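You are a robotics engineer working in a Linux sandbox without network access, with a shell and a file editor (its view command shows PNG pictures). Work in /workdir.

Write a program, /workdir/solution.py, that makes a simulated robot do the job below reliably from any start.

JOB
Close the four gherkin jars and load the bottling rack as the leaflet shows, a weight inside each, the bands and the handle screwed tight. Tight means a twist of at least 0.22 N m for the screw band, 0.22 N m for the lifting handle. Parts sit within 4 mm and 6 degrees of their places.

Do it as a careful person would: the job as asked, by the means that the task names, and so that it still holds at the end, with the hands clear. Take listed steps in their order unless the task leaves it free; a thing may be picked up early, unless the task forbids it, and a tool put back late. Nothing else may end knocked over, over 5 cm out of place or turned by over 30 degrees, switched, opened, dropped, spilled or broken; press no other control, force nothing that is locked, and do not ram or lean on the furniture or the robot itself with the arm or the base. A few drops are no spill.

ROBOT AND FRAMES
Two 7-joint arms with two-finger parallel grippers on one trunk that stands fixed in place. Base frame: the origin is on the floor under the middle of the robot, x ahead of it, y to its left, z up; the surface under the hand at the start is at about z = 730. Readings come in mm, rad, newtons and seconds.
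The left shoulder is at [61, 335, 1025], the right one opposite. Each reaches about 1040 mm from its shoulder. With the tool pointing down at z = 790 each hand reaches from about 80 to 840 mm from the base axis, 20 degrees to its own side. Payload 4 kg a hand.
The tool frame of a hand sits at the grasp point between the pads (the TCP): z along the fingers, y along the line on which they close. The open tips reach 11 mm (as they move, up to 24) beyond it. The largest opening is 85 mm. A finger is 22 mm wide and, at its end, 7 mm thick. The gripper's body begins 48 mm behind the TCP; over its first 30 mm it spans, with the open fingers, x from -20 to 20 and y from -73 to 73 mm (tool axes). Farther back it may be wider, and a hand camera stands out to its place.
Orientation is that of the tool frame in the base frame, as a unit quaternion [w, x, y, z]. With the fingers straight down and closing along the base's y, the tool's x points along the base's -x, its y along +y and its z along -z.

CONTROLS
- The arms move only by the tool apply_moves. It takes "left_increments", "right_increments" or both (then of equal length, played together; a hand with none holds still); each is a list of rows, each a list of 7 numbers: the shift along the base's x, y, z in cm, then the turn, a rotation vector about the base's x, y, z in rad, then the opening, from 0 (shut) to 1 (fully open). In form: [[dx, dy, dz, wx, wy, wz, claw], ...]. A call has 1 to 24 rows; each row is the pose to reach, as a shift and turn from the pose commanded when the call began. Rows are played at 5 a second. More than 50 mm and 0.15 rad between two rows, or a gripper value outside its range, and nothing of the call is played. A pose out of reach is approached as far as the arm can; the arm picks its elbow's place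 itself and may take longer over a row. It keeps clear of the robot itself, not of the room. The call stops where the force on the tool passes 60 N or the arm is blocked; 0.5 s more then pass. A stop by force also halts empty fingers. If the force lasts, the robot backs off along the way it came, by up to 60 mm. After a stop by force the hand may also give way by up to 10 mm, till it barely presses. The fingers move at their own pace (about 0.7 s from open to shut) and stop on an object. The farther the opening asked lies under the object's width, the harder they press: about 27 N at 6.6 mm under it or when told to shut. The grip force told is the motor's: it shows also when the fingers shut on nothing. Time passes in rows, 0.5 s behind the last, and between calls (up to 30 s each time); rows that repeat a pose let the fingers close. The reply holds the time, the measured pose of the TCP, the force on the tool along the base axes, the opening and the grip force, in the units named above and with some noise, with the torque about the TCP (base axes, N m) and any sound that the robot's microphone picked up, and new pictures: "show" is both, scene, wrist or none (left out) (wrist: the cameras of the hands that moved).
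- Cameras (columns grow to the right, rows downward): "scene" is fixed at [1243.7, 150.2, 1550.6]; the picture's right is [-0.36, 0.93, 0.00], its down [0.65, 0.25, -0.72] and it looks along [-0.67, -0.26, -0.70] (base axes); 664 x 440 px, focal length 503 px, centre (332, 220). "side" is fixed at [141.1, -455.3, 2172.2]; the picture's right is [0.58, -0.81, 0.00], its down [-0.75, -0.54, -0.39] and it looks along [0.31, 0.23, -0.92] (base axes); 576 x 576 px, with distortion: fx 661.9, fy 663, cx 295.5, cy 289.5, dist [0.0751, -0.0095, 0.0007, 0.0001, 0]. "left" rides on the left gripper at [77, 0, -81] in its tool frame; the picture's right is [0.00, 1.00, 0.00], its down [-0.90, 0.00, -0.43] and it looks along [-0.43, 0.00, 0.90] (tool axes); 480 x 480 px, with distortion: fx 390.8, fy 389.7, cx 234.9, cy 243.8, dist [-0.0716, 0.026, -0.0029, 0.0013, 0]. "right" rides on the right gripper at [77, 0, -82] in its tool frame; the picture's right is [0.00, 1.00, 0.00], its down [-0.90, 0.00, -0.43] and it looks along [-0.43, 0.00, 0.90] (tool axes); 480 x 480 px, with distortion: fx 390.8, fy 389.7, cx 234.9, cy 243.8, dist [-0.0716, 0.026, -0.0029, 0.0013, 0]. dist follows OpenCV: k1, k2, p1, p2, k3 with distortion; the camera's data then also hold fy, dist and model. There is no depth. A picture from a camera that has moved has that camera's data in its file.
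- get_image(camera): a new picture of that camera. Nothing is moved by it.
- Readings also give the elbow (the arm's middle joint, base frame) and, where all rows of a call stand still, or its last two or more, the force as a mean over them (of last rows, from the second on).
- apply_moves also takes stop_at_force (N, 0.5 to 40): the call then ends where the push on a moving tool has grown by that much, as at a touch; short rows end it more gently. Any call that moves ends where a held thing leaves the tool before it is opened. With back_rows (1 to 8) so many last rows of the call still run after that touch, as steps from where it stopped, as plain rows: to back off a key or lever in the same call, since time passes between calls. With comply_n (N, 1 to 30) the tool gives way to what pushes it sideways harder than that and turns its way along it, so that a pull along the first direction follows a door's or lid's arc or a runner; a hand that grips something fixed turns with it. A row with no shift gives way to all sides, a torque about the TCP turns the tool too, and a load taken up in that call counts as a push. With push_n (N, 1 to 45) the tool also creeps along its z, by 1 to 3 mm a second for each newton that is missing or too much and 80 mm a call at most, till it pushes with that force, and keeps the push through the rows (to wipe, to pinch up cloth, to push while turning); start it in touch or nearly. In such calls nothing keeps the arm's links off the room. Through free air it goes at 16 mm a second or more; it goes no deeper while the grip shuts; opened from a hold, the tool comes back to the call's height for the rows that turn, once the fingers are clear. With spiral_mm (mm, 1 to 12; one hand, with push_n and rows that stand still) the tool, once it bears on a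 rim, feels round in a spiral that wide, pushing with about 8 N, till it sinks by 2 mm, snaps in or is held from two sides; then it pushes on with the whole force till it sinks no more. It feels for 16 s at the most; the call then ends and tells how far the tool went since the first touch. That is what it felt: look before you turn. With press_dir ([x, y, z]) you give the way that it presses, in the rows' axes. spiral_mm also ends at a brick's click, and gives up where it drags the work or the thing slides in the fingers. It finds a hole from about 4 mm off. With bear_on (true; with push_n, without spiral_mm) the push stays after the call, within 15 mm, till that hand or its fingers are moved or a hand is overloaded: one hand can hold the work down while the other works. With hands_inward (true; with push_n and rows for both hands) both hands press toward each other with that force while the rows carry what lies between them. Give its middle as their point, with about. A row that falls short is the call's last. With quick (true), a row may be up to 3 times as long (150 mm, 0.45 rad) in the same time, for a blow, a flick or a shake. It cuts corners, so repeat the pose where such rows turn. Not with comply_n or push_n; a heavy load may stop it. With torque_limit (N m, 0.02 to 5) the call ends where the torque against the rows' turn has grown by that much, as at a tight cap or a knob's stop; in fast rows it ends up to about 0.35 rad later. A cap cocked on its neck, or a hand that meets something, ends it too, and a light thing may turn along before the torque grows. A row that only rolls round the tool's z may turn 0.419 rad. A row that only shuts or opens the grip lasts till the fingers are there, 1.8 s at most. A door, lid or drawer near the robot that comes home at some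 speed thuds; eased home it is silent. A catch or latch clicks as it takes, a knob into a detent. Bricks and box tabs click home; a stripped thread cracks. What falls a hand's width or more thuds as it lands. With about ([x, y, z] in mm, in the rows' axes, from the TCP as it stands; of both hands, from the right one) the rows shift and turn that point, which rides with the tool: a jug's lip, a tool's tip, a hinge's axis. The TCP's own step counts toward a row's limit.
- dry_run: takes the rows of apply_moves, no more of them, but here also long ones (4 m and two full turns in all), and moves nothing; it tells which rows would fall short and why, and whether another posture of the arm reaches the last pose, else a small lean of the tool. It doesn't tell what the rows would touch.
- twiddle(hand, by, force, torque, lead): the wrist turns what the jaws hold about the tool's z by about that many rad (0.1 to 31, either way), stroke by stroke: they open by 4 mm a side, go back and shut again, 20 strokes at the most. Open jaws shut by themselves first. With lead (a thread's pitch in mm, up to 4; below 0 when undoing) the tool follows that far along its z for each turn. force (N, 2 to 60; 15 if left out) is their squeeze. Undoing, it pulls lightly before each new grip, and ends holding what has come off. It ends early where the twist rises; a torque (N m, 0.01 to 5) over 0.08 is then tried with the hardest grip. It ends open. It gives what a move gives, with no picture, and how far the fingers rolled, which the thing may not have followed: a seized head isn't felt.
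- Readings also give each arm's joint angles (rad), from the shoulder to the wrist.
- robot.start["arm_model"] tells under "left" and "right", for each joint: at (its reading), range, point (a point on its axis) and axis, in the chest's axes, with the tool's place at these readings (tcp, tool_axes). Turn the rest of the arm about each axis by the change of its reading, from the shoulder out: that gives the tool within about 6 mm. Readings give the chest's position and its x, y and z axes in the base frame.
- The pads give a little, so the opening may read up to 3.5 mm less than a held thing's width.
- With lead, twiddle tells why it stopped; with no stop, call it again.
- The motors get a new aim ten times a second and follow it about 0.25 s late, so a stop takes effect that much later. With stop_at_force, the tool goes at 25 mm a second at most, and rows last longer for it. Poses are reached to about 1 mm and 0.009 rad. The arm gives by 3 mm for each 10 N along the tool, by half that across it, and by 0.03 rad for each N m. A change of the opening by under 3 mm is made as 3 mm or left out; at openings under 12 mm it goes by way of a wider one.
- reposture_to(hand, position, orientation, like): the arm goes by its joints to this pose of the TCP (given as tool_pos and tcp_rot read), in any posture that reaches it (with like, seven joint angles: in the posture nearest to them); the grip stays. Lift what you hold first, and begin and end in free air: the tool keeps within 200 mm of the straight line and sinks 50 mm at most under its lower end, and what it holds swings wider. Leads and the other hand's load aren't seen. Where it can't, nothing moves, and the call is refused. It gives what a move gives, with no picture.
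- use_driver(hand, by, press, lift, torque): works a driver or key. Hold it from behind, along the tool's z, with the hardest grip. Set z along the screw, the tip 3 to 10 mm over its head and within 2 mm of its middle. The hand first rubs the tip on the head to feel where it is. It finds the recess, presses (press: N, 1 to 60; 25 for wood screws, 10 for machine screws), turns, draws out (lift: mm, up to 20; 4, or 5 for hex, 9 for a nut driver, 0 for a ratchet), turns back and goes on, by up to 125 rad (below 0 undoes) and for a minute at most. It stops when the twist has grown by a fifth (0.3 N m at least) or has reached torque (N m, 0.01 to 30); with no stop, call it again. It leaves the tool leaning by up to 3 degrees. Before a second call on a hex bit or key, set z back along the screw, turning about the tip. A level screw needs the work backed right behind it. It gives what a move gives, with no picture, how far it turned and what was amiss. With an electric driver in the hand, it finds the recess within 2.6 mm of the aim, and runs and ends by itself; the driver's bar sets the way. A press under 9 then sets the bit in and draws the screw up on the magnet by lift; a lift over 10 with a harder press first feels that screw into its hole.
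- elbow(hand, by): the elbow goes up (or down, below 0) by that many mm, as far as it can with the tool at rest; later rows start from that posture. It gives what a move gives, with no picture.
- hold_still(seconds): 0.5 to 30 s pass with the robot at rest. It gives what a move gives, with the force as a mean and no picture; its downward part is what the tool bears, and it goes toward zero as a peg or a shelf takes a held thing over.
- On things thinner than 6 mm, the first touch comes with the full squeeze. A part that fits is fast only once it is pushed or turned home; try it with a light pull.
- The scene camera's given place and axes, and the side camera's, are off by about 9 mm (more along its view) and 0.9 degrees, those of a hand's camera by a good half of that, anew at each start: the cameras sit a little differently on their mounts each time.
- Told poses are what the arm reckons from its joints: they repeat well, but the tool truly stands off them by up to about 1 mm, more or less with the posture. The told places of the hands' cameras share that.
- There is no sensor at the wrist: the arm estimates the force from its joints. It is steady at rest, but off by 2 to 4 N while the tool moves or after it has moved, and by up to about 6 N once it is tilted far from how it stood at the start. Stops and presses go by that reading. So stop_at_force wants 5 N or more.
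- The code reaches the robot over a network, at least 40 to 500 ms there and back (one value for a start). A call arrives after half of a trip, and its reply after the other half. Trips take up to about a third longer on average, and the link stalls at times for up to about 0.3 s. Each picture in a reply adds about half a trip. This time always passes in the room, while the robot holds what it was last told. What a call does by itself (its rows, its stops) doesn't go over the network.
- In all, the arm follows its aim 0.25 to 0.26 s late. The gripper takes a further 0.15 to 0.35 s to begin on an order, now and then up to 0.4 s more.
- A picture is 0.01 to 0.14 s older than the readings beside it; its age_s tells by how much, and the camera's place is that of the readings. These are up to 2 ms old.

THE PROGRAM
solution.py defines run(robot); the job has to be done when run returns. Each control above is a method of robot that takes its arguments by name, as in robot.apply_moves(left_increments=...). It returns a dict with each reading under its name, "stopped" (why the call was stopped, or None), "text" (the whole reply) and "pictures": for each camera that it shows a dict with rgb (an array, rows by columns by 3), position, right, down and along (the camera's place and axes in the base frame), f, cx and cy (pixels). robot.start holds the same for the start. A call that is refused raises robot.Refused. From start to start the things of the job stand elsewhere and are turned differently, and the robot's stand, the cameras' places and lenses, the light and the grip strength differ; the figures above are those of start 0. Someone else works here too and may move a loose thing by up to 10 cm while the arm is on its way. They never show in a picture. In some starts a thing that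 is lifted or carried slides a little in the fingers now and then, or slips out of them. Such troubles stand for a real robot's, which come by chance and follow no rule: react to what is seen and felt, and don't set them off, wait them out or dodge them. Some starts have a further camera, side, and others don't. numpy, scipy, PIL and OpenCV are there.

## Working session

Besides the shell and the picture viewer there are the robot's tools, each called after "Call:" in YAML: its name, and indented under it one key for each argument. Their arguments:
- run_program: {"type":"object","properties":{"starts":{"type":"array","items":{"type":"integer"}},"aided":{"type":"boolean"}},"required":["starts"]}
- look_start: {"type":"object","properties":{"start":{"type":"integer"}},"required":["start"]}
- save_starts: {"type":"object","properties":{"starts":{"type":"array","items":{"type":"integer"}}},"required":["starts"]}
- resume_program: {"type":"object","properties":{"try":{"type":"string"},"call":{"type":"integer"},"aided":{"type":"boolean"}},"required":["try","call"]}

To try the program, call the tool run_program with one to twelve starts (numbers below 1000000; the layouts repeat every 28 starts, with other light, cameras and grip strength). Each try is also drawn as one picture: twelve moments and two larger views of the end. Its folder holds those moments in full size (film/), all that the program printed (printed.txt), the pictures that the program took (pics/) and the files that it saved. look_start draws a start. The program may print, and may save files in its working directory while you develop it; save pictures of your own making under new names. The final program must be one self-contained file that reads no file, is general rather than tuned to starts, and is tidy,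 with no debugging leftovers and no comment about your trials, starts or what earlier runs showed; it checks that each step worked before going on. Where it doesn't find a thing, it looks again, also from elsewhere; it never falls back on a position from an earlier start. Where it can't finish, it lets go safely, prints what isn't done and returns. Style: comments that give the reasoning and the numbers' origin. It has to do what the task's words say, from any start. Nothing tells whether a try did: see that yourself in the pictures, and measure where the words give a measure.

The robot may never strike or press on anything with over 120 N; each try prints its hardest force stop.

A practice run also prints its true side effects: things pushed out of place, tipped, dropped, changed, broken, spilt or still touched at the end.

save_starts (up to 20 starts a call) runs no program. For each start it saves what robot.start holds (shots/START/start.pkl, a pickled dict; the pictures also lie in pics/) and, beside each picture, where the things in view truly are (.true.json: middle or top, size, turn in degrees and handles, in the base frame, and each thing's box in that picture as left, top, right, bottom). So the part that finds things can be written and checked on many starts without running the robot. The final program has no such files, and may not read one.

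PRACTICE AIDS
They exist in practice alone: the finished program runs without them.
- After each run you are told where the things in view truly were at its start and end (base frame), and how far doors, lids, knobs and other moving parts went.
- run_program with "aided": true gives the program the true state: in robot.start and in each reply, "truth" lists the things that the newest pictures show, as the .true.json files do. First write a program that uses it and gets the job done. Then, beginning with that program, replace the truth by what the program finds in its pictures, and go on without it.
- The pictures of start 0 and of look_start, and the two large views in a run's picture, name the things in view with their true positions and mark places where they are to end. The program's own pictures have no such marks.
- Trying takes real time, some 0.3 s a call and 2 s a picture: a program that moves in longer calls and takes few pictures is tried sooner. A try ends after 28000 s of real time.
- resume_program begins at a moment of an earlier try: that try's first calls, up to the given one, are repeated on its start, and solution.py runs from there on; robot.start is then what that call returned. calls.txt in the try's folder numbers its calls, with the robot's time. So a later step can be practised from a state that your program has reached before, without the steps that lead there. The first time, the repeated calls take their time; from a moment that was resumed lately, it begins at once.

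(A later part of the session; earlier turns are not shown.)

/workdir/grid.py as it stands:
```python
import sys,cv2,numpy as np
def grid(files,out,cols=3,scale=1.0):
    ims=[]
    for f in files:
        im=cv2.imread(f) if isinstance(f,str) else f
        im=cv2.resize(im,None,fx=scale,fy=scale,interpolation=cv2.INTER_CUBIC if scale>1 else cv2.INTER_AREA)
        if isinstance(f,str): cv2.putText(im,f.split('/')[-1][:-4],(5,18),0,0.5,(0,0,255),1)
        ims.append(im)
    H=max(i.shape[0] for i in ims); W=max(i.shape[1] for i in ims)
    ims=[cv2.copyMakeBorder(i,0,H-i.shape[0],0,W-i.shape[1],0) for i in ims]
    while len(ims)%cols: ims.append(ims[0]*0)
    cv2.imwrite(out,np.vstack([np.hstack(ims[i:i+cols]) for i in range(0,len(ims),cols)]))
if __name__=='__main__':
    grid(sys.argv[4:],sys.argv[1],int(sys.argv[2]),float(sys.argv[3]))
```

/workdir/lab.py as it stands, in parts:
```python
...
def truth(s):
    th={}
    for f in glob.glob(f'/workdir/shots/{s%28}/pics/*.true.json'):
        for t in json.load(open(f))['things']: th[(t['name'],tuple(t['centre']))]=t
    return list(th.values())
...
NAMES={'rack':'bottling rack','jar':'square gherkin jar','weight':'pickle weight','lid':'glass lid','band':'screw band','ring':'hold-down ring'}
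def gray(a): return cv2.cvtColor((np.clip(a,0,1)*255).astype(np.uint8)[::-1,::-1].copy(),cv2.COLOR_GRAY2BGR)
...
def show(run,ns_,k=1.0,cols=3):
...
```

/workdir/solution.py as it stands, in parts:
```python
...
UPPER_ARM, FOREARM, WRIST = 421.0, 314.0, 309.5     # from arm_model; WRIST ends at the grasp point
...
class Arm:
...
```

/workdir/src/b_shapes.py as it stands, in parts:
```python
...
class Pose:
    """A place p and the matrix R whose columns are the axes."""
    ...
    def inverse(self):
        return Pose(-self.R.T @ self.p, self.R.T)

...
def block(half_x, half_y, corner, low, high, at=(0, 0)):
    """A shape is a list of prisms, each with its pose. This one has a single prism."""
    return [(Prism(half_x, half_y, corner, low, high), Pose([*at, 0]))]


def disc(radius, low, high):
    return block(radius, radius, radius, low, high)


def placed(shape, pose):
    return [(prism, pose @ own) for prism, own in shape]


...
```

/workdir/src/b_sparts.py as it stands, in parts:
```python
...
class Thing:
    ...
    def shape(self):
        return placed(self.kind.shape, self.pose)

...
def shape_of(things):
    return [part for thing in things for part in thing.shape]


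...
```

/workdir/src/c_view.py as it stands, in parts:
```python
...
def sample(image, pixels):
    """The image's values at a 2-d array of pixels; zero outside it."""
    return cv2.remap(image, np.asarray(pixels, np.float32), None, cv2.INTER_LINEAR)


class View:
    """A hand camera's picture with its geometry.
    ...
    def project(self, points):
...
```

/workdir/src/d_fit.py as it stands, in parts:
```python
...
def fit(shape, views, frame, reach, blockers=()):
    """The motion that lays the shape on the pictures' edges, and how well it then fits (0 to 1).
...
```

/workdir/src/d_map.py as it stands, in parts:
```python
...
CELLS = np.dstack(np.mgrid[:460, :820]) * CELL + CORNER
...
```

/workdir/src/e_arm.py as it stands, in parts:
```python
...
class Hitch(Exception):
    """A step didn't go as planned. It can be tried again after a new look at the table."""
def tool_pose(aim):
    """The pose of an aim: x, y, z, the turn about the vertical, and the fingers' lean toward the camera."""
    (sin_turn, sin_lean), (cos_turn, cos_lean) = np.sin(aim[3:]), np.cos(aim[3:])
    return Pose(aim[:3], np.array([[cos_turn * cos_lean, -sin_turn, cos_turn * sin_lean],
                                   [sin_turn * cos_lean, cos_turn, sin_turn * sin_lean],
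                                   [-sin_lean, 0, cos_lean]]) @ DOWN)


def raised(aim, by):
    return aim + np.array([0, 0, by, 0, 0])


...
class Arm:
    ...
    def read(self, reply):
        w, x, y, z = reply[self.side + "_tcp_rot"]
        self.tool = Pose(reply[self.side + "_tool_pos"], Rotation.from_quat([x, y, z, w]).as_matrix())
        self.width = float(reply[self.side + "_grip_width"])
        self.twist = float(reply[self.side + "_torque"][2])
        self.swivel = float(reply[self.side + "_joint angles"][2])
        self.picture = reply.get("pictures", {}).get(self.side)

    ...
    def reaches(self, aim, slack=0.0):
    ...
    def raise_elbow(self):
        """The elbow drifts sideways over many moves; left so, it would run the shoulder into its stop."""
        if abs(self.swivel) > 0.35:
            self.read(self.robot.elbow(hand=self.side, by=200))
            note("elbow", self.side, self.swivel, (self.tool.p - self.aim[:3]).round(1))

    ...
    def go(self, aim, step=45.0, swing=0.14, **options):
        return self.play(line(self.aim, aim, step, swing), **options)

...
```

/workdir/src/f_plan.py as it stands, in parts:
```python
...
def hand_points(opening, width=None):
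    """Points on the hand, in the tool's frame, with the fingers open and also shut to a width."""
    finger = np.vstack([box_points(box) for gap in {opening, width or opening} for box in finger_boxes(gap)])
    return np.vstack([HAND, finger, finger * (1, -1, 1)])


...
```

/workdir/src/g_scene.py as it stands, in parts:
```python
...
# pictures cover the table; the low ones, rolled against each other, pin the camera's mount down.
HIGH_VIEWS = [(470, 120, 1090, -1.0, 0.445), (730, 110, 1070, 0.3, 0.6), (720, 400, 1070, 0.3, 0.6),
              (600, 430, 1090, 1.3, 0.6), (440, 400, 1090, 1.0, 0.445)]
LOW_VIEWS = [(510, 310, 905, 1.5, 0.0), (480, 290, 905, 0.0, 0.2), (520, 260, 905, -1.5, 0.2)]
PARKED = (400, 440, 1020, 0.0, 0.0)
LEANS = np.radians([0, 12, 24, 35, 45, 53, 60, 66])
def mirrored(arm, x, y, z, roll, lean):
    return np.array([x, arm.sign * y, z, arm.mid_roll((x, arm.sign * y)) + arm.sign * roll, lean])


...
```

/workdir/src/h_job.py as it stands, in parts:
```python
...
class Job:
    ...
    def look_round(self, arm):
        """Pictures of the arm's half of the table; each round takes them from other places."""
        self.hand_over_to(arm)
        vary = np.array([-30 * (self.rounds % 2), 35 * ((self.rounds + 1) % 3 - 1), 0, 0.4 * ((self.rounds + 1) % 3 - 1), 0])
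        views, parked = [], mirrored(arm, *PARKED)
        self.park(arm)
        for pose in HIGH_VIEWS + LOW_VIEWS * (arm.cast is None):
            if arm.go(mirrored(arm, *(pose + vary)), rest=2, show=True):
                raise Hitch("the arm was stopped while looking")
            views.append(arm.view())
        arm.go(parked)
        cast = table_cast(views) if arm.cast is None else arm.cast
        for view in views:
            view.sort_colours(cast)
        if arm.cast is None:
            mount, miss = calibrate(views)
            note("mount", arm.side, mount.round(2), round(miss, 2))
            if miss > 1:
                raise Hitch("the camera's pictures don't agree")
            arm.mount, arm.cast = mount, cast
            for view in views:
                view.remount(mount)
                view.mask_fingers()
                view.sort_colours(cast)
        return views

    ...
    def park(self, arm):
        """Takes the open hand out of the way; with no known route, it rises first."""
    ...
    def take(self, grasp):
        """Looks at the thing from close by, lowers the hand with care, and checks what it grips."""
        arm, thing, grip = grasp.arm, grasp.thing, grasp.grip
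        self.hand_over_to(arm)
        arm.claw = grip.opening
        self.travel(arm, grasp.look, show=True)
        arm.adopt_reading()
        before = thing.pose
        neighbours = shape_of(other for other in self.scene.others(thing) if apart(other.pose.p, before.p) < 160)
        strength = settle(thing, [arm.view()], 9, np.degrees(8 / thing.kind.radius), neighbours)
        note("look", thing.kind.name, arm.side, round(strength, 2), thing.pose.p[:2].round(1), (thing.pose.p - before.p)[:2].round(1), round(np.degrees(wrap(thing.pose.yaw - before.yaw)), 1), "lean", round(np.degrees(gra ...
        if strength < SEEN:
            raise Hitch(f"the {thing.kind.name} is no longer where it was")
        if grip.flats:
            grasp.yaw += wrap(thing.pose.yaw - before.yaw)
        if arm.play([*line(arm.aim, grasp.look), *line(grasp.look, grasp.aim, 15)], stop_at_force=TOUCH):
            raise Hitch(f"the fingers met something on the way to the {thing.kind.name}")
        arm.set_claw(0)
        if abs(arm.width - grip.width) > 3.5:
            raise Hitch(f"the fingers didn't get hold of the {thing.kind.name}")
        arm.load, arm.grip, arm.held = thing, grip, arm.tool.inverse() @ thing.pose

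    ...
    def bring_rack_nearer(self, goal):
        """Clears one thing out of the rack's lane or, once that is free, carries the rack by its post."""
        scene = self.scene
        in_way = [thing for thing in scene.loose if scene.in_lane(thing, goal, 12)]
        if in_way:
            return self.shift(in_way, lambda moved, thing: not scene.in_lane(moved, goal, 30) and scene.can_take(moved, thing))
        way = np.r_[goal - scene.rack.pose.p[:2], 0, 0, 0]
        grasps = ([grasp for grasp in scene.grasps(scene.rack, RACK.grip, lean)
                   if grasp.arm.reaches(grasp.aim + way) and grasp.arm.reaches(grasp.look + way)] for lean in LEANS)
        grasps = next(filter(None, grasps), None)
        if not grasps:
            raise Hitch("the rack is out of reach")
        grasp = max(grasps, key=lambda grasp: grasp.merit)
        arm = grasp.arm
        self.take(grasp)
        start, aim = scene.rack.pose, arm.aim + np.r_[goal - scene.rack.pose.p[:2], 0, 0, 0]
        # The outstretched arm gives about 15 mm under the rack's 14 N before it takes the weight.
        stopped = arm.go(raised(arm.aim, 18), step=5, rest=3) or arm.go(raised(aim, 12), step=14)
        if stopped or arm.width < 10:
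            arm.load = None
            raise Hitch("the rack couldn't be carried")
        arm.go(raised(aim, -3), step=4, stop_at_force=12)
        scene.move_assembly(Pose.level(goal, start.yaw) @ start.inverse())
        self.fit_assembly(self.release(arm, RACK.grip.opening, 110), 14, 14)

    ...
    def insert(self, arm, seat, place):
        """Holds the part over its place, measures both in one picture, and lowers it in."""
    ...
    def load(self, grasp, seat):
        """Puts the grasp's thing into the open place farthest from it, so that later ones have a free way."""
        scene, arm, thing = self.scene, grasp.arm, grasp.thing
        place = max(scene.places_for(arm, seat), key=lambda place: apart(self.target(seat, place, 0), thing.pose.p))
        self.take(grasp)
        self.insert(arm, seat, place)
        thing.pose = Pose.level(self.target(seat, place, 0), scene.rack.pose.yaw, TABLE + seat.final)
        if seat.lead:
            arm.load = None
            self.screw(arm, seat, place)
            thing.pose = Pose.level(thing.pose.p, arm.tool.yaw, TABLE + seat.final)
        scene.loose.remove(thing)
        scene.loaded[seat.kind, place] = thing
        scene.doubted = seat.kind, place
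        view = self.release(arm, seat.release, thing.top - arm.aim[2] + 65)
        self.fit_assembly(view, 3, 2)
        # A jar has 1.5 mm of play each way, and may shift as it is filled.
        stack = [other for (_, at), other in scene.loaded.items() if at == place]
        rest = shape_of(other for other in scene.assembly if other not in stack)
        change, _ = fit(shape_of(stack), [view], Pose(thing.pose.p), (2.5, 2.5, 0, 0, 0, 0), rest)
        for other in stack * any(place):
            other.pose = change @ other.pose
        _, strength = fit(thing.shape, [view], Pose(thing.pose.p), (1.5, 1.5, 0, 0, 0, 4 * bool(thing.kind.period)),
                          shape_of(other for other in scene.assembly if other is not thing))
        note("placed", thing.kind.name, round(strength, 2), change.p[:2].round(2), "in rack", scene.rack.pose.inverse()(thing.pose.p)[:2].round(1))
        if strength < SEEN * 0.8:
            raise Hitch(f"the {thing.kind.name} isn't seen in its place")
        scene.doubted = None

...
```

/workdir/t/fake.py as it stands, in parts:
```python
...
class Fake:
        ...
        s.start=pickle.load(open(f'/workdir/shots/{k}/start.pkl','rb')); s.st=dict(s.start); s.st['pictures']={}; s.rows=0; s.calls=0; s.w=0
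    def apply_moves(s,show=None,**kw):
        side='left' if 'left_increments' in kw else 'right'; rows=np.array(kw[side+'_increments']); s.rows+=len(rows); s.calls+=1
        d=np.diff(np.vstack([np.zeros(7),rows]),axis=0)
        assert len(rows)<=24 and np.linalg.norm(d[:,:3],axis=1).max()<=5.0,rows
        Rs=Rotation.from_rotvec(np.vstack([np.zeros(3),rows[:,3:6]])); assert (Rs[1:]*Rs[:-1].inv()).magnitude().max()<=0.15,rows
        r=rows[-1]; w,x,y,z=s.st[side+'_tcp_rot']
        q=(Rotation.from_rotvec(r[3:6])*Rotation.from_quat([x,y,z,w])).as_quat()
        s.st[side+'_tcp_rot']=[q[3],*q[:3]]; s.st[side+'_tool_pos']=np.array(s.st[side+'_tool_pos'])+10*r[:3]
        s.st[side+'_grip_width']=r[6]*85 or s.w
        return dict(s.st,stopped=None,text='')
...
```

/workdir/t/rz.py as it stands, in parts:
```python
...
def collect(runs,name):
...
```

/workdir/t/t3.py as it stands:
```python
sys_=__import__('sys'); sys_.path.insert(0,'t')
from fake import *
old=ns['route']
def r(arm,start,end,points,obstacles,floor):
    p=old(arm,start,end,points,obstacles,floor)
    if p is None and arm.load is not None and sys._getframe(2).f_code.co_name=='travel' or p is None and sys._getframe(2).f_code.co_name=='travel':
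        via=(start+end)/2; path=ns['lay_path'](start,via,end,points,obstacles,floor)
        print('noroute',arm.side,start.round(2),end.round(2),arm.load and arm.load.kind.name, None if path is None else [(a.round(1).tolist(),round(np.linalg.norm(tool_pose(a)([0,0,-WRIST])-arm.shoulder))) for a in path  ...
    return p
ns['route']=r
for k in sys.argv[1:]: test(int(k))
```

```bash
cd /workdir; cat > t/cover.py <<'E'
from lab import *
st=pickle.load(open('shots/0/start.pkl','rb')); a=Arm(type('R',(),{'start':st})(),'left'); pic=st['pictures']['left']
cam=a.tool.inverse()@View(pic,a.tool,85,np.zeros(6)).told
def mk(pose):
    aim=mirrored(a,*pose); t=tool_pose(aim); c=t@cam
    w=t([0,0,-WRIST])-a.shoulder; span=np.linalg.norm(w)
    up=np.arcsin(w[2]/span)+np.arccos((UPPER_ARM**2+span**2-FOREARM**2)/(2*UPPER_ARM*span))
    p=dict(pic,position=c.p,right=c.R[:,0],down=c.R[:,1],along=c.R[:,2]); print(pose,a.reaches(aim),'upper',up.round(2),'span',span.round(),'ymax',t(hand_points(85))[:,1].max().round(),'zmin',t(hand_points(85))[:,2].min().round())
    return View(p,t,85,np.zeros(6))
ims=[]
for P in eval(open('/tmp/views.txt').read()):
    g=np.dstack([CELLS,np.full(CELLS.shape[:2],745)])
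    n=sum(sample(v.open,v.project(g)) for v in map(mk,P)); n=n+n[:,::-1]
    im=gray(n/5); cv2.rectangle(im,(20,(1120-960)//2),(800,(1120-300)//2),(0,0,255)); ims.append(im); print()
grid.grid(ims,'/tmp/g.png',2,.7)
E
cat > /tmp/views.txt <<'E'
[[(520, 110, 1070, -1.6, 0.445), (730, 110, 1070, 0.3, 0.6),(720, 400, 1070, 0.3, 0.6), (610, 430, 1090, 1.3, 0.6),(480, 400, 1070, 1.7, 0.445)],
[(480, 110, 1060, -1.6, 0.3), (730, 110, 1070, 0.3, 0.6),(720, 400, 1070, 0.3, 0.6), (610, 430, 1090, 1.3, 0.6),(470, 370, 1060, 1.7, 0.3)],
[(480, 110, 1060, -1.5, 0.2), (730, 110, 1070, 0.3, 0.6),(720, 400, 1070, 0.3, 0.6), (610, 430, 1090, 1.3, 0.6),(490, 380, 1050, 1.3, 0.1)],
[(470, 110, 1060, -1.6, 0.3), (730, 110, 1070, 0.3, 0.6),(720, 400, 1070, 0.3, 0.6), (610, 430, 1090, 1.3, 0.6),(480, 400, 1070, 1.7, 0.445),(530,300,1050,0.0,0.0)]]
E
python3 t/cover.py; python3 - <<'E'
from lab import *
import glob
P=[]
for s in range(28):
    for t in truth(s): P.append((t['name'],*t['centre'][:2],s))
import numpy as np
A=np.array([p[1:3] for p in P if p[0] in NAMES.values() or 'handle' in p[0]])
print(A.min(0),A.max(0)); print(sorted([(round(p[1]),round(p[2]),p[0],p[3]) for p in P])[:20])
E
```

```text
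(520, 110, 1070, -1.6, 0.445) True upper 1.02 span 623.0 ymax 290.0 zmin 1055.0
(730, 110, 1070, 0.3, 0.6) True upper 0.99 span 619.0 ymax 186.0 zmin 1055.0
(720, 400, 1070, 0.3, 0.6) True upper 1.1 span 582.0 ymax 469.0 zmin 1055.0
(610, 430, 1090, 1.3, 0.6) True upper 1.01 span 626.0 ymax 469.0 zmin 1075.0
(480, 400, 1070, 1.7, 0.445) True upper 1.2 span 563.0 ymax 458.0 zmin 1055.0

(480, 110, 1060, -1.6, 0.3) True upper 1.14 span 589.0 ymax 248.0 zmin 1046.0
(730, 110, 1070, 0.3, 0.6) True upper 0.99 span 619.0 ymax 186.0 zmin 1055.0
(720, 400, 1070, 0.3, 0.6) True upper 1.1 span 582.0 ymax 469.0 zmin 1055.0
(610, 430, 1090, 1.3, 0.6) True upper 1.01 span 626.0 ymax 469.0 zmin 1075.0
(470, 370, 1060, 1.7, 0.3) True upper 1.27 span 544.0 ymax 444.0 zmin 1046.0

(480, 110, 1060, -1.5, 0.2) True upper 1.17 span 583.0 ymax 222.0 zmin 1047.0
(730, 110, 1070, 0.3, 0.6) True upper 0.99 span 619.0 ymax 186.0 zmin 1055.0
(720, 400, 1070, 0.3, 0.6) True upper 1.1 span 582.0 ymax 469.0 zmin 1055.0
(610, 430, 1090, 1.3, 0.6) True upper 1.01 span 626.0 ymax 469.0 zmin 1075.0
(490, 380, 1050, 1.3, 0.1) True upper 1.29 span 539.0 ymax 474.0 zmin 1038.0

(470, 110, 1060, -1.6, 0.3) True upper 1.16 span 581.0 ymax 247.0 zmin 1046.0
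(730, 110, 1070, 0.3, 0.6) True upper 0.99 span 619.0 ymax 186.0 zmin 1055.0
(720, 400, 1070, 0.3, 0.6) True upper 1.1 span 582.0 ymax 469.0 zmin 1055.0
(610, 430, 1090, 1.3, 0.6) True upper 1.01 span 626.0 ymax 469.0 zmin 1075.0
(480, 400, 1070, 1.7, 0.445) True upper 1.2 span 563.0 ymax 458.0 zmin 1055.0
(530, 300, 1050, 0.0, 0.0) True upper 1.18 span 577.0 ymax 377.0 zmin 1039.0

[ 352. -544.] [936. 559.]
[(352, 307, 'glass lid', 0), (354, 67, 'pickle weight', 16), (360, 129, 'pickle weight', 11), (362, 110, 'pickle weight', 0), (365, -141, 'screw band', 11), (372, -103, 'screw band', 0), (373, 303, 'pickle weight', 20), (381, 381, 'pickle weight', 20), (382, -16, 'pickle weight', 0), (385, 140, 'pickle weight', 5), (388, -219, 'glass lid', 7), (391, 88, 'pickle weight', 22), (394, 341, 'glass lid', 24), (395, 143, 'glass lid', 10), (395, 230, 'pickle weight', 0), (402, 228, 'pickle weight', 25), (404, 224, 'glass lid', 11), (406, 313, 'pickle weight', 27), (407, 135, 'pickle weight', 25), (408, -273, 'screw band', 16)]
```

View /tmp/g.png

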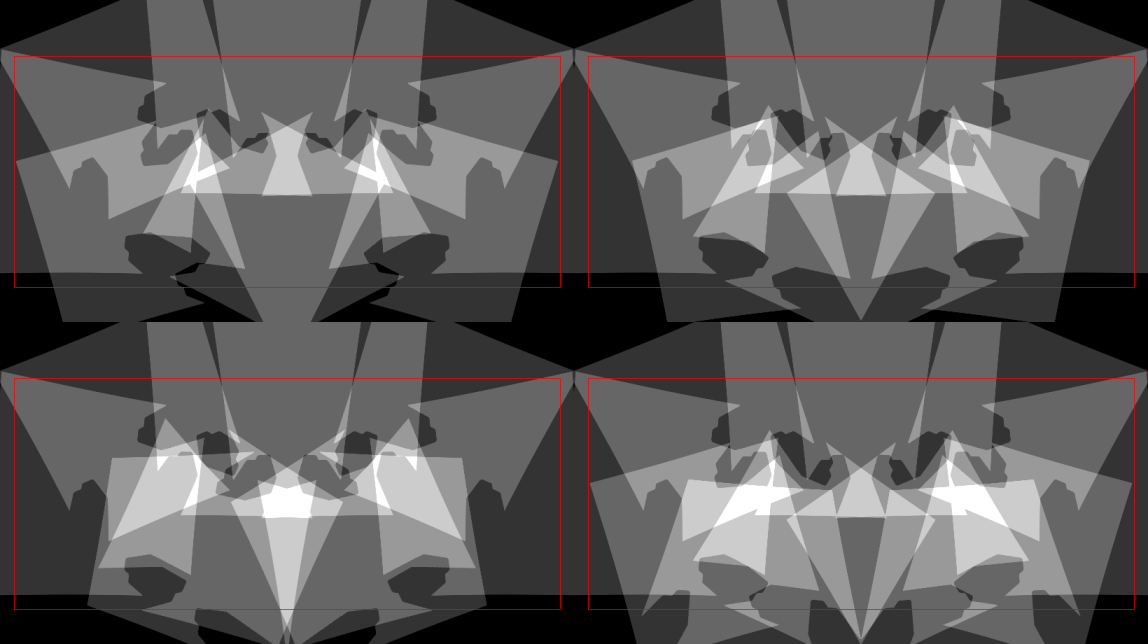

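```bash
cd /workdir; for s in 0 1; do echo == $s; grep -n -E "look rack|HITCH|^[0-9]+ [0-9]+ rack" runs/014_start$s/notes.txt | head -12; done; sed -n 20,45p runs/014_start0/trace.txt | cut -c1-260
```

```text
== 0
11:23 84 look rack right 0.7 [ 516.9 -120.1] [-0.3 -0.9] 0.3 lean 0 merit 8.9
12:30 100 rack 0.7 [ 1.27 -0.5 ] -3.65
15:36 122 rack 0.58 [1.46 1.77] 0.47
17:39 129 rack 0.59 [ 0.63 -0.25] -0.08
23:51 165 rack 0.64 [-1.87 -1.35] -0.09
25:54 172 rack 0.65 [0.62 0.37] -0.33
31:66 207 rack 0.64 [0.52 1.25] -0.09
33:69 214 rack 0.62 [ 0.38 -0.12] -0.0
39:80 246 rack 0.6 [ 0.47 -0.42] 0.0
41:83 252 rack 0.61 [ 0.25 -0.13] -0.17
45:87 267 rack 0.64 [-0.83 -0.1 ] 0.25
47:90 272 rack 0.63 [0.62 0.12] -0.0
== 1
17:46 146 look rack right 0.7 [799.1 -81.3] [0.  0.8] -0.3 lean 24 merit 6.2
18:50 159 HITCH the rack couldn't be carried
34:78 260 look rack right 0.7 [622.3 -11.7] [-0.   0.1] 0.2 lean 0 merit 9.2
35:85 275 rack 0.7 [12.25  0.88] -0.87
38:89 290 rack 0.66 [0.52 0.36] -0.12
40:92 297 rack 0.68 [-0.25 -0.13] 0.33
44:97 319 rack 0.57 [-0.26 -0.47] -0.22
46:100 325 rack 0.62 [0.62 0.12] -0.08
50:104 341 rack 0.64 [-0.1  -0.21] -0.0
52:107 348 rack 0.63 [0.12 0.12] -0.0
58:118 378 rack 0.59 [-0.89 -0.  ] 0.03
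60:121 385 rack 0.61 [ 0.75 -0.38] -0.33
20 60.1 right 14 aim [480.0, -290.0, 905.0, -3.03, 0.2] err [0.1, -0.5, 0.5] rot 0.1 w 85.1 F [1.9, 0.4, 1.8] T -0.06 q [-0.119, 0.335, -0.264, 2.002, 0.152, 0.618, -0.127] elbow [195.0, -352.1, 1423.0]   []
21 63.5 right 14 aim [520.0, -260.0, 905.0, -1.48, 0.2] err [0.2, 0.2, -0.1] rot 0.3 w 85.1 F [-0.6, -0.6, 2.0] T -0.18 q [-0.471, 0.663, -0.792, 1.644, 0.307, 0.998, 1.295] elbow [284.2, -452.9, 1359.2]   []
22 67.1 right 15 aim [400.0, -440.0, 1020.0, -3.44, 0.0] err [-0.4, 0.1, 0.4] rot 0.3 w 85.1 F [0.5, 1.5, 1.1] T -0.08 q [-0.583, 0.164, -0.312, 1.773, 0.054, 1.211, -0.051] elbow [113.0, -372.0, 1440.1]   []
23 83.8 right 18 aim [517.19, -119.12, 937.45, -2.65, 0.0] err [-0.5, 0.2, -0.2] rot 0.3 w 50.6 F [0.5, -1.4, 0.9] T -0.19 q [0.098, 0.621, -0.562, 1.456, 0.346, 1.164, -0.229] elbow [300.9, -313.1, 1368.9]   []
24 88.8 right 8 aim [516.91, -120.06, 833.45, -2.65, 0.0] err [0.4, 0.2, -0.3] rot 0.3 w 49.9 F [-0.6, 0.5, 2.5] T 0.04 q [0.134, 0.75, -0.487, 1.59, 0.419, 0.908, -0.281] elbow [342.9, -298.2, 1334.0] {'stop_at_force': 8.0}  []
25 90.6 right 2 aim [516.91, -120.06, 833.45, -2.65, 0.0] err [0.4, 0.1, 0.1] rot 0.4 w 15.7 F [-0.7, 0.1, 2.8] T 0.22 q [0.134, 0.75, -0.489, 1.59, 0.419, 0.908, -0.279] elbow [343.1, -298.0, 1335.1]   []
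26 93.3 right 7 aim [516.91, -120.06, 851.45, -2.65, 0.0] err [0.3, -0.7, -0.5] rot 0.4 w 15.7 F [-0.3, 0.6, -15.2] T -0.06 q [0.124, 0.724, -0.501, 1.573, 0.4, 0.949, -0.262] elbow [335.0, -302.0, 1342.0]   []
27 94.5 right 3 aim [510.0, -80.0, 845.45, -2.65, 0.0] err [0.7, 0.3, -0.2] rot 0.4 w 15.7 F [0.6, -0.8, -13.7] T -0.12 q [0.218, 0.754, -0.485, 1.531, 0.4, 0.96, -0.332] elbow [339.9, -274.1, 1334.0]   []
28 96.0 right 4 aim [510.0, -80.0, 830.45, -2.65, 0.0] err [1.3, -0.7, 8.7] rot 0.3 w 15.7 F [-0.2, 0.4, -9.1] T -0.1 q [0.22, 0.761, -0.478, 1.538, 0.403, 0.942, -0.333] elbow [342.9, -273.1, 1331.0] {'stop_at_force': 12} STOP stopped in row 4 (right hand): t
29 98.3 right 2 aim [510.0, -80.0, 839.11, -2.65, 0.0] err [0.8, 0.3, -1.2] rot 0.3 w 50.6 F [0.0, 0.8, 2.0] T -0.09 q [0.223, 0.763, -0.478, 1.538, 0.403, 0.941, -0.335] elbow [343.2, -272.0, 1331.0]   []
30 100.5 right 8 aim [510.8, -79.7, 947.9, -2.65, 0.0] err [0.1, -0.7, 0.4] rot 0.0 w 50.6 F [-0.8, 0.8, -0.5] T -0.06 q [0.202, 0.627, -0.522, 1.389, 0.318, 1.208, -0.262] elbow [300.9, -287.1, 1367.1]   []
31 105.2 right 16 aim [400.0, -440.0, 1020.0, -3.44, 0.0] err [-0.1, -0.3, 0.4] rot 0.2 w 85.1 F [0.3, 0.5, -0.1] T -0.19 q [-0.555, 0.162, -0.276, 1.775, 0.045, 1.21, -0.033] elbow [113.1, -370.0, 1440.0]   []
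32 109.0 left 14 aim [624.8, 374.45, 885.72, 2.86, 0.0] err [-0.1, -0.1, 0.1] rot 0.5 w 70.4 F [-1.3, 1.2, -0.1] T -0.03 q [-0.03, 0.747, 0.098, 1.279, -0.073, 1.127, 0.419] elbow [346.0, 344.1, 1333.0]   []
33 113.4 left 7 aim [624.7, 374.83, 796.22, 2.86, 0.0] err [0.1, 0.1, -0.3] rot 0.2 w 70.4 F [-1.2, 0.2, -0.5] T -0.03 q [-0.035, 0.859, 0.086, 1.377, -0.08, 0.909, 0.424] elbow [379.2, 345.9, 1299.0] {'stop_at_force': 8.0}  []
34 115.5 left 2 aim [624.7, 374.83, 796.22, 2.86, 0.0] err [0.9, -0.1, -0.3] rot 0.2 w 51.8 F [-0.7, 0.3, -0.2] T -0.02 q [-0.035, 0.859, 0.086, 1.377, -0.08, 0.906, 0.424] elbow [379.2, 345.9, 1299.0]   []
35 120.9 left 24 aim [453.59, -97.31, 842.47, 3.04, 0.0] err [-0.1, 0.3, -0.7] rot 0.3 w 51.8 F [-0.8, 0.3, -2.6] T -0.03 q [0.908, 0.827, 0.159, 1.278, -0.133, 1.049, -0.625] elbow [255.0, 88.9, 1309.1]   []
36 122.4 left 4 aim [461.02, -122.72, 838.4, 3.05, 0.0] err [0.2, -0.1, -0.2] rot 0.2 w 51.8 F [-0.3, -0.2, -2.8] T 0.05 q [0.922, 0.881, 0.161, 1.173, -0.138, 1.094, -0.656] elbow [261.0, 74.0, 1292.0]   []
37 125.4 left 11 aim [462.26, -122.43, 798.9, 3.05, 0.0] err [-0.1, -0.2, 4.1] rot 0.2 w 51.8 F [0.3, 0.9, 4.2] T 0.09 q [0.92, 0.93, 0.157, 1.194, -0.145, 1.028, -0.661] elbow [269.1, 64.9, 1275.1] {'stop_at_force': 8.0}  []
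38 127.1 left 2 aim [462.26, -122.43, 798.9, 3.05, 0.0] err [-0.1, -0.1, 4.4] rot 0.2 w 60.5 F [2.4, -0.5, 0.8] T 0.08 q [0.92, 0.93, 0.157, 1.194, -0.143, 1.028, -0.661] elbow [268.9, 65.1, 1276.1]   []
39 129.1 left 7 aim [462.2, -122.5, 896.4, 3.05, 0.0] err [0.6, 0.6, -4.3] rot 0.1 w 60.5 F [-1.9, -0.7, 0.1] T -0.02 q [0.918, 0.827, 0.164, 1.096, -0.126, 1.227, -0.675] elbow [253.1, 87.1, 1308.9]   []
40 135.3 left 24 aim [400.0, 440.0, 1020.0, 3.44, 0.0] err [-0.2, 0.3, -3.7] rot 0.1 w 85.1 F [-0.7, 0.7, -0.5] T -0.07 q [0.03, 0.154, 0.407, 1.801, -0.066, 1.201, 0.094] elbow [127.0, 333.8, 1440.1]   []
41 140.7 right 22 aim [720.27, -77.98, 888.42, -2.7, 0.21] err [-0.1, -0.5, 0.4] rot 0.2 w 68.5 F [-1.9, -0.9, 0.7] T -0.24 q [0.206, 0.976, -0.405, 0.885, 0.361, 1.127, -0.096] elbow [401.1, -264.9, 1262.8]   []
42 144.2 right 6 aim [720.0, -77.7, 820.42, -2.7, 0.21] err [-0.3, -0.3, -0.5] rot 0.3 w 68.5 F [0.5, 0.7, 3.4] T -0.04 q [0.204, 1.038, -0.38, 0.979, 0.377, 0.97, -0.113] elbow [414.9, -262.0, 1239.8] {'stop_at_force': 8.0}  []
43 146.3 right 2 aim [720.0, -77.7, 820.42, -2.7, 0.21] err [-0.3, -0.5, -0.2] rot 0.3 w 45.4 F [0.0, 0.6, 3.5] T -0.04 q [0.204, 1.038, -0.38, 0.979, 0.377, 0.969, -0.113] elbow [414.9, -262.0, 1239.8]   []
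44 148.1 right 6 aim [697.24, -141.48, 835.2, -2.7, 0.21] err [-0.6, -0.1, -0.5] rot 0.3 w 45.4 F [1.3, 1.4, -0.9] T -0.28 q [0.082, 0.927, -0.394, 1.185, 0.365, 0.885, -0.059] elbow [394.2, -308.2, 1278.9]   []
45 149.3 right 3 aim [697.24, -141.48, 818.2, -2.7, 0.21] err [0.3, 0.2, 1.8] rot 0.3 w 45.4 F [0.2, 2.0, 4.5] T -0.06 q [0.086, 0.946, -0.386, 1.194, 0.37, 0.853, -0.063] elbow [399.0, -307.0, 1272.9] {'stop_at_force': 7.0}  []
```

```bash
cd /workdir; sed -n 46,51p runs/014_start1/trace.txt | cut -c1-330;  sed -n 79,85p runs/014_start1/trace.txt | cut -c1-300; sed -n 28p runs/014_start0/trace.txt | cut -c200-
```

```text
46 146.1 right 24 aim [793.34, -84.2, 939.81, -2.81, 0.42] err [-0.7, 0.2, 0.2] rot 0.2 w 50.3 F [1.4, 0.9, 1.9] T -0.06 q [0.248, 0.941, -0.211, 0.81, 0.208, 0.984, -0.086] elbow [390.1, -252.0, 1274.2]   []
47 151.1 right 8 aim [793.34, -83.35, 835.81, -2.81, 0.42] err [0.2, -0.9, -0.5] rot 0.3 w 50.3 F [0.5, -0.6, 2.7] T 0.01 q [0.248, 1.035, -0.183, 0.955, 0.222, 0.747, -0.112] elbow [411.0, -247.0, 1241.0] {'stop_at_force': 8.0}  []
48 152.9 right 2 aim [793.34, -83.35, 835.81, -2.81, 0.42] err [0.4, 0.2, 0.4] rot 0.3 w 15.6 F [2.1, 1.5, 1.0] T -0.06 q [0.248, 1.037, -0.187, 0.944, 0.218, 0.757, -0.108] elbow [412.0, -247.0, 1240.0]   []
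49 154.8 right 7 aim [793.34, -83.35, 853.81, -2.81, 0.42] err [-2.2, -1.4, -17.0] rot 1.2 w 15.6 F [3.3, 0.6, -8.8] T -0.27 q [0.246, 1.04, -0.19, 0.927, 0.215, 0.791, -0.103] elbow [413.0, -247.1, 1239.0]   []
50 158.9 right 18 aim [564.19, -2.01, 847.81, -2.81, 0.42] err [7.1, -1.7, 1.9] rot 0.3 w 0.0 F [2.9, -1.8, 2.4] T 0.17 q [0.641, 0.67, 0.023, 1.684, 0.272, 0.393, -0.525] elbow [272.9, -178.0, 1353.9]  STOP stopped in row 18 (right hand): the held thing left the tool; the commanded pose is now the measured one []
51 160.2 right 2 aim [571.3, -3.7, 849.7, -2.81, 0.42] err [0.2, 0.0, 0.0] rot 0.0 w 8.0 F [3.6, -1.7, 2.5] T 0.11 q [0.641, 0.672, 0.023, 1.682, 0.272, 0.394, -0.524] elbow [272.9, -178.0, 1353.9]   []
79 264.8 right 8 aim [622.27, -11.74, 833.45, -2.85, 0.0] err [0.1, 0.2, -0.4] rot 0.3 w 50.0 F [1.8, 0.4, 1.0] T -0.18 q [0.806, 1.075, 0.78, 0.958, -0.682, 1.33, 0.122] elbow [323.0, -66.0, 1220.9] {'stop_at_force': 8.0}  []
80 266.4 right 2 aim [622.27, -11.74, 833.45, -2.85, 0.0] err [0.0, 0.2, -0.5] rot 0.3 w 15.6 F [2.0, 0.9, 1.8] T -0.25 q [0.806, 1.073, 0.78, 0.96, -0.682, 1.33, 0.122] elbow [322.9, -67.1, 1220.9]   []
81 268.3 right 7 aim [622.27, -11.74, 851.45, -2.85, 0.0] err [-0.1, -0.2, -6.6] rot 0.5 w 15.6 F [-0.5, -1.6, -11.9] T -0.11 q [0.812, 1.068, 0.808, 0.941, -0.695, 1.365, 0.122] elbow [320.9, -66.0, 1222.8]   []
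82 269.7 right 4 aim [570.0, 0.0, 845.45, -2.85, 0.0] err [2.1, -1.9, -2.7] rot 0.7 w 15.6 F [2.7, -0.4, -9.4] T 0.12 q [0.93, 0.986, 0.806, 1.161, -0.672, 1.253, 0.129] elbow [276.9, -51.2, 1252.9]   []
83 271.2 right 4 aim [570.0, 0.0, 830.45, -2.85, 0.0] err [2.1, -2.0, 12.3] rot 0.6 w 15.6 F [0.3, -3.7, -2.2] T 0.05 q [0.925, 0.983, 0.798, 1.164, -0.668, 1.246, 0.127] elbow [278.1, -53.1, 1255.2] {'stop_at_force': 12} STOP stopped in row 4 (right hand): the force on the tool changed by as much a
84 273.2 right 2 aim [570.0, 0.0, 842.73, -2.85, 0.0] err [2.1, -2.0, -0.1] rot 0.6 w 50.3 F [3.0, -0.2, 2.2] T -0.09 q [0.925, 0.983, 0.798, 1.164, -0.668, 1.246, 0.129] elbow [278.1, -53.1, 1255.2]   []
85 275.3 right 8 aim [572.1, -2.0, 952.6, -2.85, 0.0] err [-2.5, 2.1, -0.2] rot 0.5 w 50.3 F [2.2, 0.3, 0.2] T -0.02 q [0.902, 0.874, 0.826, 0.986, -0.599, 1.492, 0.061] elbow [268.1, -79.1, 1290.9]   []
] {'stop_at_force': 12} STOP stopped in row 4 (right hand): the force on the tool changed by as much as was asked; the commanded pose now l []
```

```bash
cd /workdir; cat > t/model.py <<'E'
import sys; sys.path.insert(0,'t')
from rz import *
def score(items,shape):
    out={}
    for tag,v,pose in items:
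        ch,s=fit(placed(shape,pose),[v],Pose(pose.p),(2.5,2.5,0,0,0,0)); out.setdefault(tag,[]).append((s,*(pose.inverse()@ch@pose).p[:2]))
    return {k:(np.round(np.mean(x,0)[0],3),np.round(np.min(x,0)[0],3),np.round(np.abs(np.array(x))[:,1:].max(),2)) for k,x in out.items()}
if __name__=='__main__':
    items=list(collect(sys.argv[2:],sys.argv[1]))
    for l in open('/tmp/models.txt').read().strip().split('\n'): print(l,{k:tuple(map(float,x)) for k,x in score(items,eval(l)).items()})
E
cat > /tmp/models.txt <<'E'
block(26, 26, 14, 0, 59) + disc(23.5, 66, 90) + disc(20.3, 90, 90)
block(26, 26, 14, 2, 59) + disc(23.5, 61.5, 88) + disc(22.3,90.4,90.4)+ disc(20.4, 90.4, 90.4)
block(26, 26, 14, 2, 59) + disc(23.5, 61.5, 88) + disc(20.4, 90.4, 90.4)
block(26, 26, 14, 2, 59) + disc(22.5, 61.5, 90.4) + disc(20.4, 90.4, 90.4)
block(26, 26, 14, 2, 59) + disc(23, 61.5, 90) + disc(20.4, 90.4, 90.4)
block(26, 26, 14, 2, 59) + disc(23.5, 61.5, 89) + disc(20.4, 90.4, 90.4)
block(26, 26, 14, 2, 59) + disc(23.5, 61.5, 90) + disc(20.4, 90.4, 90.4)
block(26, 26, 14, 2, 61) + disc(23.5, 61.5, 89) + disc(20.4, 90.4, 90.4)
block(26, 26, 14, 2, 57) + disc(23.5, 61.5, 89) + disc(20.4, 90.4, 90.4)
block(26, 26, 14, 0, 59) + disc(23.5, 61.5, 89) + disc(20.4, 90.4, 90.4)
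block(26, 26, 14, 4, 59) + disc(23.5, 61.5, 89) + disc(20.4, 90.4, 90.4)
block(26, 26, 12, 2, 59) + disc(23.5, 61.5, 89) + disc(20.4, 90.4, 90.4)
block(26, 26, 16, 2, 59) + disc(23.5, 61.5, 89) + disc(20.4, 90.4, 90.4)
E
python3 t/model.py jar 014_start0 014_start1; python3 - <<'E'
from lab import *
ns_=[int(l.split()[0]) for l in open('runs/014_start0/notes.txt') if l.split()[2]=='load']
print(ns_); show('014_start0',ns_[:2]+ns_[4:5],1.0,3)
E
```

```text
block(26, 26, 14, 0, 59) + disc(23.5, 66, 90) + disc(20.3, 90, 90) {'look': (0.636, 0.593, 0.36), 'load': (0.433, 0.398, 0.72)}
block(26, 26, 14, 2, 59) + disc(23.5, 61.5, 88) + disc(22.3,90.4,90.4)+ disc(20.4, 90.4, 90.4) {'look': (0.606, 0.528, 1.06), 'load': (0.475, 0.425, 0.76)}
block(26, 26, 14, 2, 59) + disc(23.5, 61.5, 88) + disc(20.4, 90.4, 90.4) {'look': (0.632, 0.568, 0.61), 'load': (0.484, 0.443, 0.72)}
block(26, 26, 14, 2, 59) + disc(22.5, 61.5, 90.4) + disc(20.4, 90.4, 90.4) {'look': (0.602, 0.543, 0.64), 'load': (0.461, 0.42, 0.77)}
block(26, 26, 14, 2, 59) + disc(23, 61.5, 90) + disc(20.4, 90.4, 90.4) {'look': (0.637, 0.582, 0.33), 'load': (0.495, 0.443, 0.85)}
block(26, 26, 14, 2, 59) + disc(23.5, 61.5, 89) + disc(20.4, 90.4, 90.4) {'look': (0.644, 0.587, 0.42), 'load': (0.51, 0.449, 0.61)}
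block(26, 26, 14, 2, 59) + disc(23.5, 61.5, 90) + disc(20.4, 90.4, 90.4) {'look': (0.648, 0.596, 0.24), 'load': (0.505, 0.455, 0.61)}
block(26, 26, 14, 2, 61) + disc(23.5, 61.5, 89) + disc(20.4, 90.4, 90.4) {'look': (0.641, 0.591, 0.38), 'load': (0.485, 0.427, 0.54)}
block(26, 26, 14, 2, 57) + disc(23.5, 61.5, 89) + disc(20.4, 90.4, 90.4) {'look': (0.641, 0.58, 0.51), 'load': (0.493, 0.433, 0.83)}
block(26, 26, 14, 0, 59) + disc(23.5, 61.5, 89) + disc(20.4, 90.4, 90.4) {'look': (0.645, 0.586, 0.46), 'load': (0.503, 0.446, 0.76)}
block(26, 26, 14, 4, 59) + disc(23.5, 61.5, 89) + disc(20.4, 90.4, 90.4) {'look': (0.642, 0.584, 0.42), 'load': (0.493, 0.436, 0.6)}
block(26, 26, 12, 2, 59) + disc(23.5, 61.5, 89) + disc(20.4, 90.4, 90.4) {'look': (0.631, 0.572, 0.77), 'load': (0.464, 0.43, 0.83)}
block(26, 26, 16, 2, 59) + disc(23.5, 61.5, 89) + disc(20.4, 90.4, 90.4) {'look': (0.629, 0.57, 0.36), 'load': (0.465, 0.422, 0.65)}
[36, 51, 66, 80, 87, 109]
```

View /tmp/g.png

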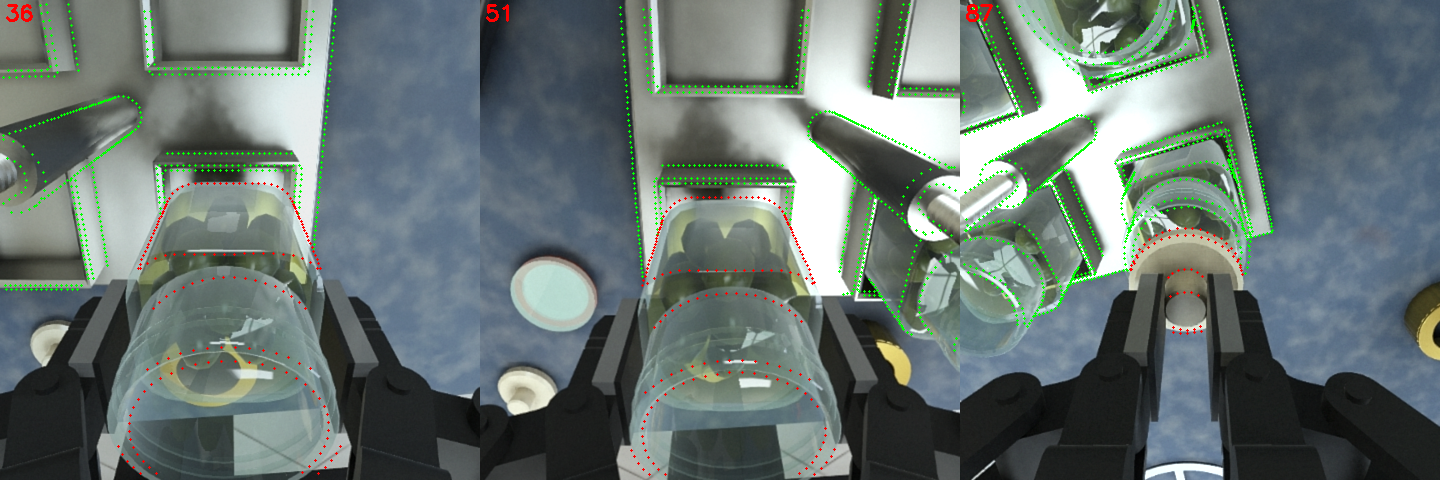

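```bash
cd /workdir; python3 - <<'E'
import re
def sub(f,a,b):
    s=open(f).read(); assert s.count(a)==1,(f,a,s.count(a)); open(f,'w').write(s.replace(a,b))
sub('src/b_sparts.py','block(26, 26, 14, 0, 59) + disc(23.5, 66, 90) + disc(20.3, 90, 90)','block(26, 26, 14, 2, 59) + disc(23.5, 61.5, 90) + disc(20.4, 90, 90)')
sub('src/g_scene.py','''HIGH_VIEWS = [(470, 120, 1090, -1.0, 0.445), (730, 110, 1070, 0.3, 0.6), (720, 400, 1070, 0.3, 0.6),
              (600, 430, 1090, 1.3, 0.6), (440, 400, 1090, 1.0, 0.445)]
LOW_VIEWS = [(510, 310, 905, 1.5, 0.0), (480, 290, 905, 0.0, 0.2), (520, 260, 905, -1.5, 0.2)]
PARKED = (400, 440, 1020, 0.0, 0.0)''','''HIGH_VIEWS = [(530, 300, 1050, 0.0, 0.0), (470, 110, 1060, -1.6, 0.3), (730, 110, 1070, 0.3, 0.6),
              (720, 400, 1070, 0.3, 0.6), (610, 430, 1090, 1.3, 0.6), (480, 400, 1070, 1.7, 0.445)]
LOW_VIEWS = [(510, 310, 905, 1.5, 0.0), (520, 290, 905, 0.0, 0.2), (520, 260, 905, -1.5, 0.2)]
PARKED = (510, 450, 970, 0.0, 0.0)''')
sub('src/h_job.py','0.4 * ((self.rounds + 1) % 3 - 1), 0])','0.3 * ((self.rounds + 1) % 3 - 1), 0])')
sub('src/h_job.py','''        self.park(arm)
        for pose in''','''        self.park(arm)
        arm.raise_elbow()
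        for pose in''')
sub('src/h_job.py','''        arm.claw = grip.opening
        self.travel''','''        arm.raise_elbow()
        arm.claw = grip.opening
        self.travel''')
sub('src/h_job.py','''        # The outstretched arm gives about 15 mm under the rack's 14 N before it takes the weight.
        stopped = arm.go(raised(arm.aim, 18), step=5, rest=3) or arm.go(raised(aim, 12), step=14)
        if stopped or arm.width < 10:
            arm.load = None
            raise Hitch("the rack couldn't be carried")
        arm.go(raised(aim, -3), step=4, stop_at_force=12)
''','''        # Its 14 N are near the most that the pads hold on the smooth post; sliding it takes half of that.
        arm.load = None
        if arm.go(aim, step=15, rest=2, stop_at_force=20) or arm.width < 10:
            raise Hitch("the rack doesn't slide")
''')
sub('src/h_job.py','once that is free, carries the rack by its post','once that is free, slides the rack by its post')
sub('src/h_job.py','''                          shape_of(other for other in scene.assembly if other is not thing))''','''                          rest)''')
sub('src/e_arm.py','abs(self.swivel) > 0.35','abs(self.swivel) > 0.5')
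sub('t/fake.py','    def apply_moves','    def elbow(s,**k): return dict(s.st)\n    def apply_moves')
E
python3 t/t3.py 1 2 3 7 12 14 17 23 25 6 9 13 2>&1 | cut -c1-200; python3 build.py
```

```text
1 ok 3s rows 1567 calls 184 [800. -82.] [570.   0.] jR0* hR0* jL0* RACKR24 jL24* wL35* hR50*
2 ok 3s rows 1551 calls 184 [660.  -1.] [560. -10.] bR0* RACKR12 wL35* lL35* bR24* hR0* hR50*
3 ok 3s rows 1717 calls 202 [ 670. -115.] [550. -30.] lR0* lR0* jL0* RACKR0 jR24* jL35* wL12* hR0* hR50*
7 ok 3s rows 1498 calls 176 [772.  89.] [550.  20.] jL0* wL0* RACKL12 jL24* lL12* hR50*
12 ok 3s rows 1565 calls 185 [ 661. -102.] [530. -50.] bR0* RACKR0 jL24* wR24* lR12* lL12* hR50*
14 ok 3s rows 1609 calls 192 [ 704. -103.] [580.   0.] lL0* lL0* lL0* RACKR0 jL24* jL45* bR12* hR50*
17 ok 4s rows 1672 calls 198 [819.  33.] [600.   0.] wL0* wR0* hR0* bL0* RACKL24 jL12* lL12* hL50*
23 ok 3s rows 1742 calls 212 [714.  -8.] [570.   0.] wR0* wR0* lL0* RACKR12 jL12* jL12* lL12* bL35* hR0* hR50*
25 ok 3s rows 1637 calls 191 [ 596. -165.] [ 490. -100.] wR0* RACKR0 jL12* jL12* jR24* bR45* hL12* hL50*
6 ok 2s rows 1475 calls 176 [630.   1.] [570.   0.] RACKL0 jL12* wL12* wL12* bL24* hR50*
9 ok 3s rows 1631 calls 196 [612. -13.] [570.   0.] jR0* jL0* RACKR0 jL12* jR24* lL12* hR0* hR50*
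13 ok 3s rows 1614 calls 189 [ 553. -123.] [520. -60.] lL0* RACKR0 jL24* wL24* wL24* hR0* hR50*
1471 lines
```

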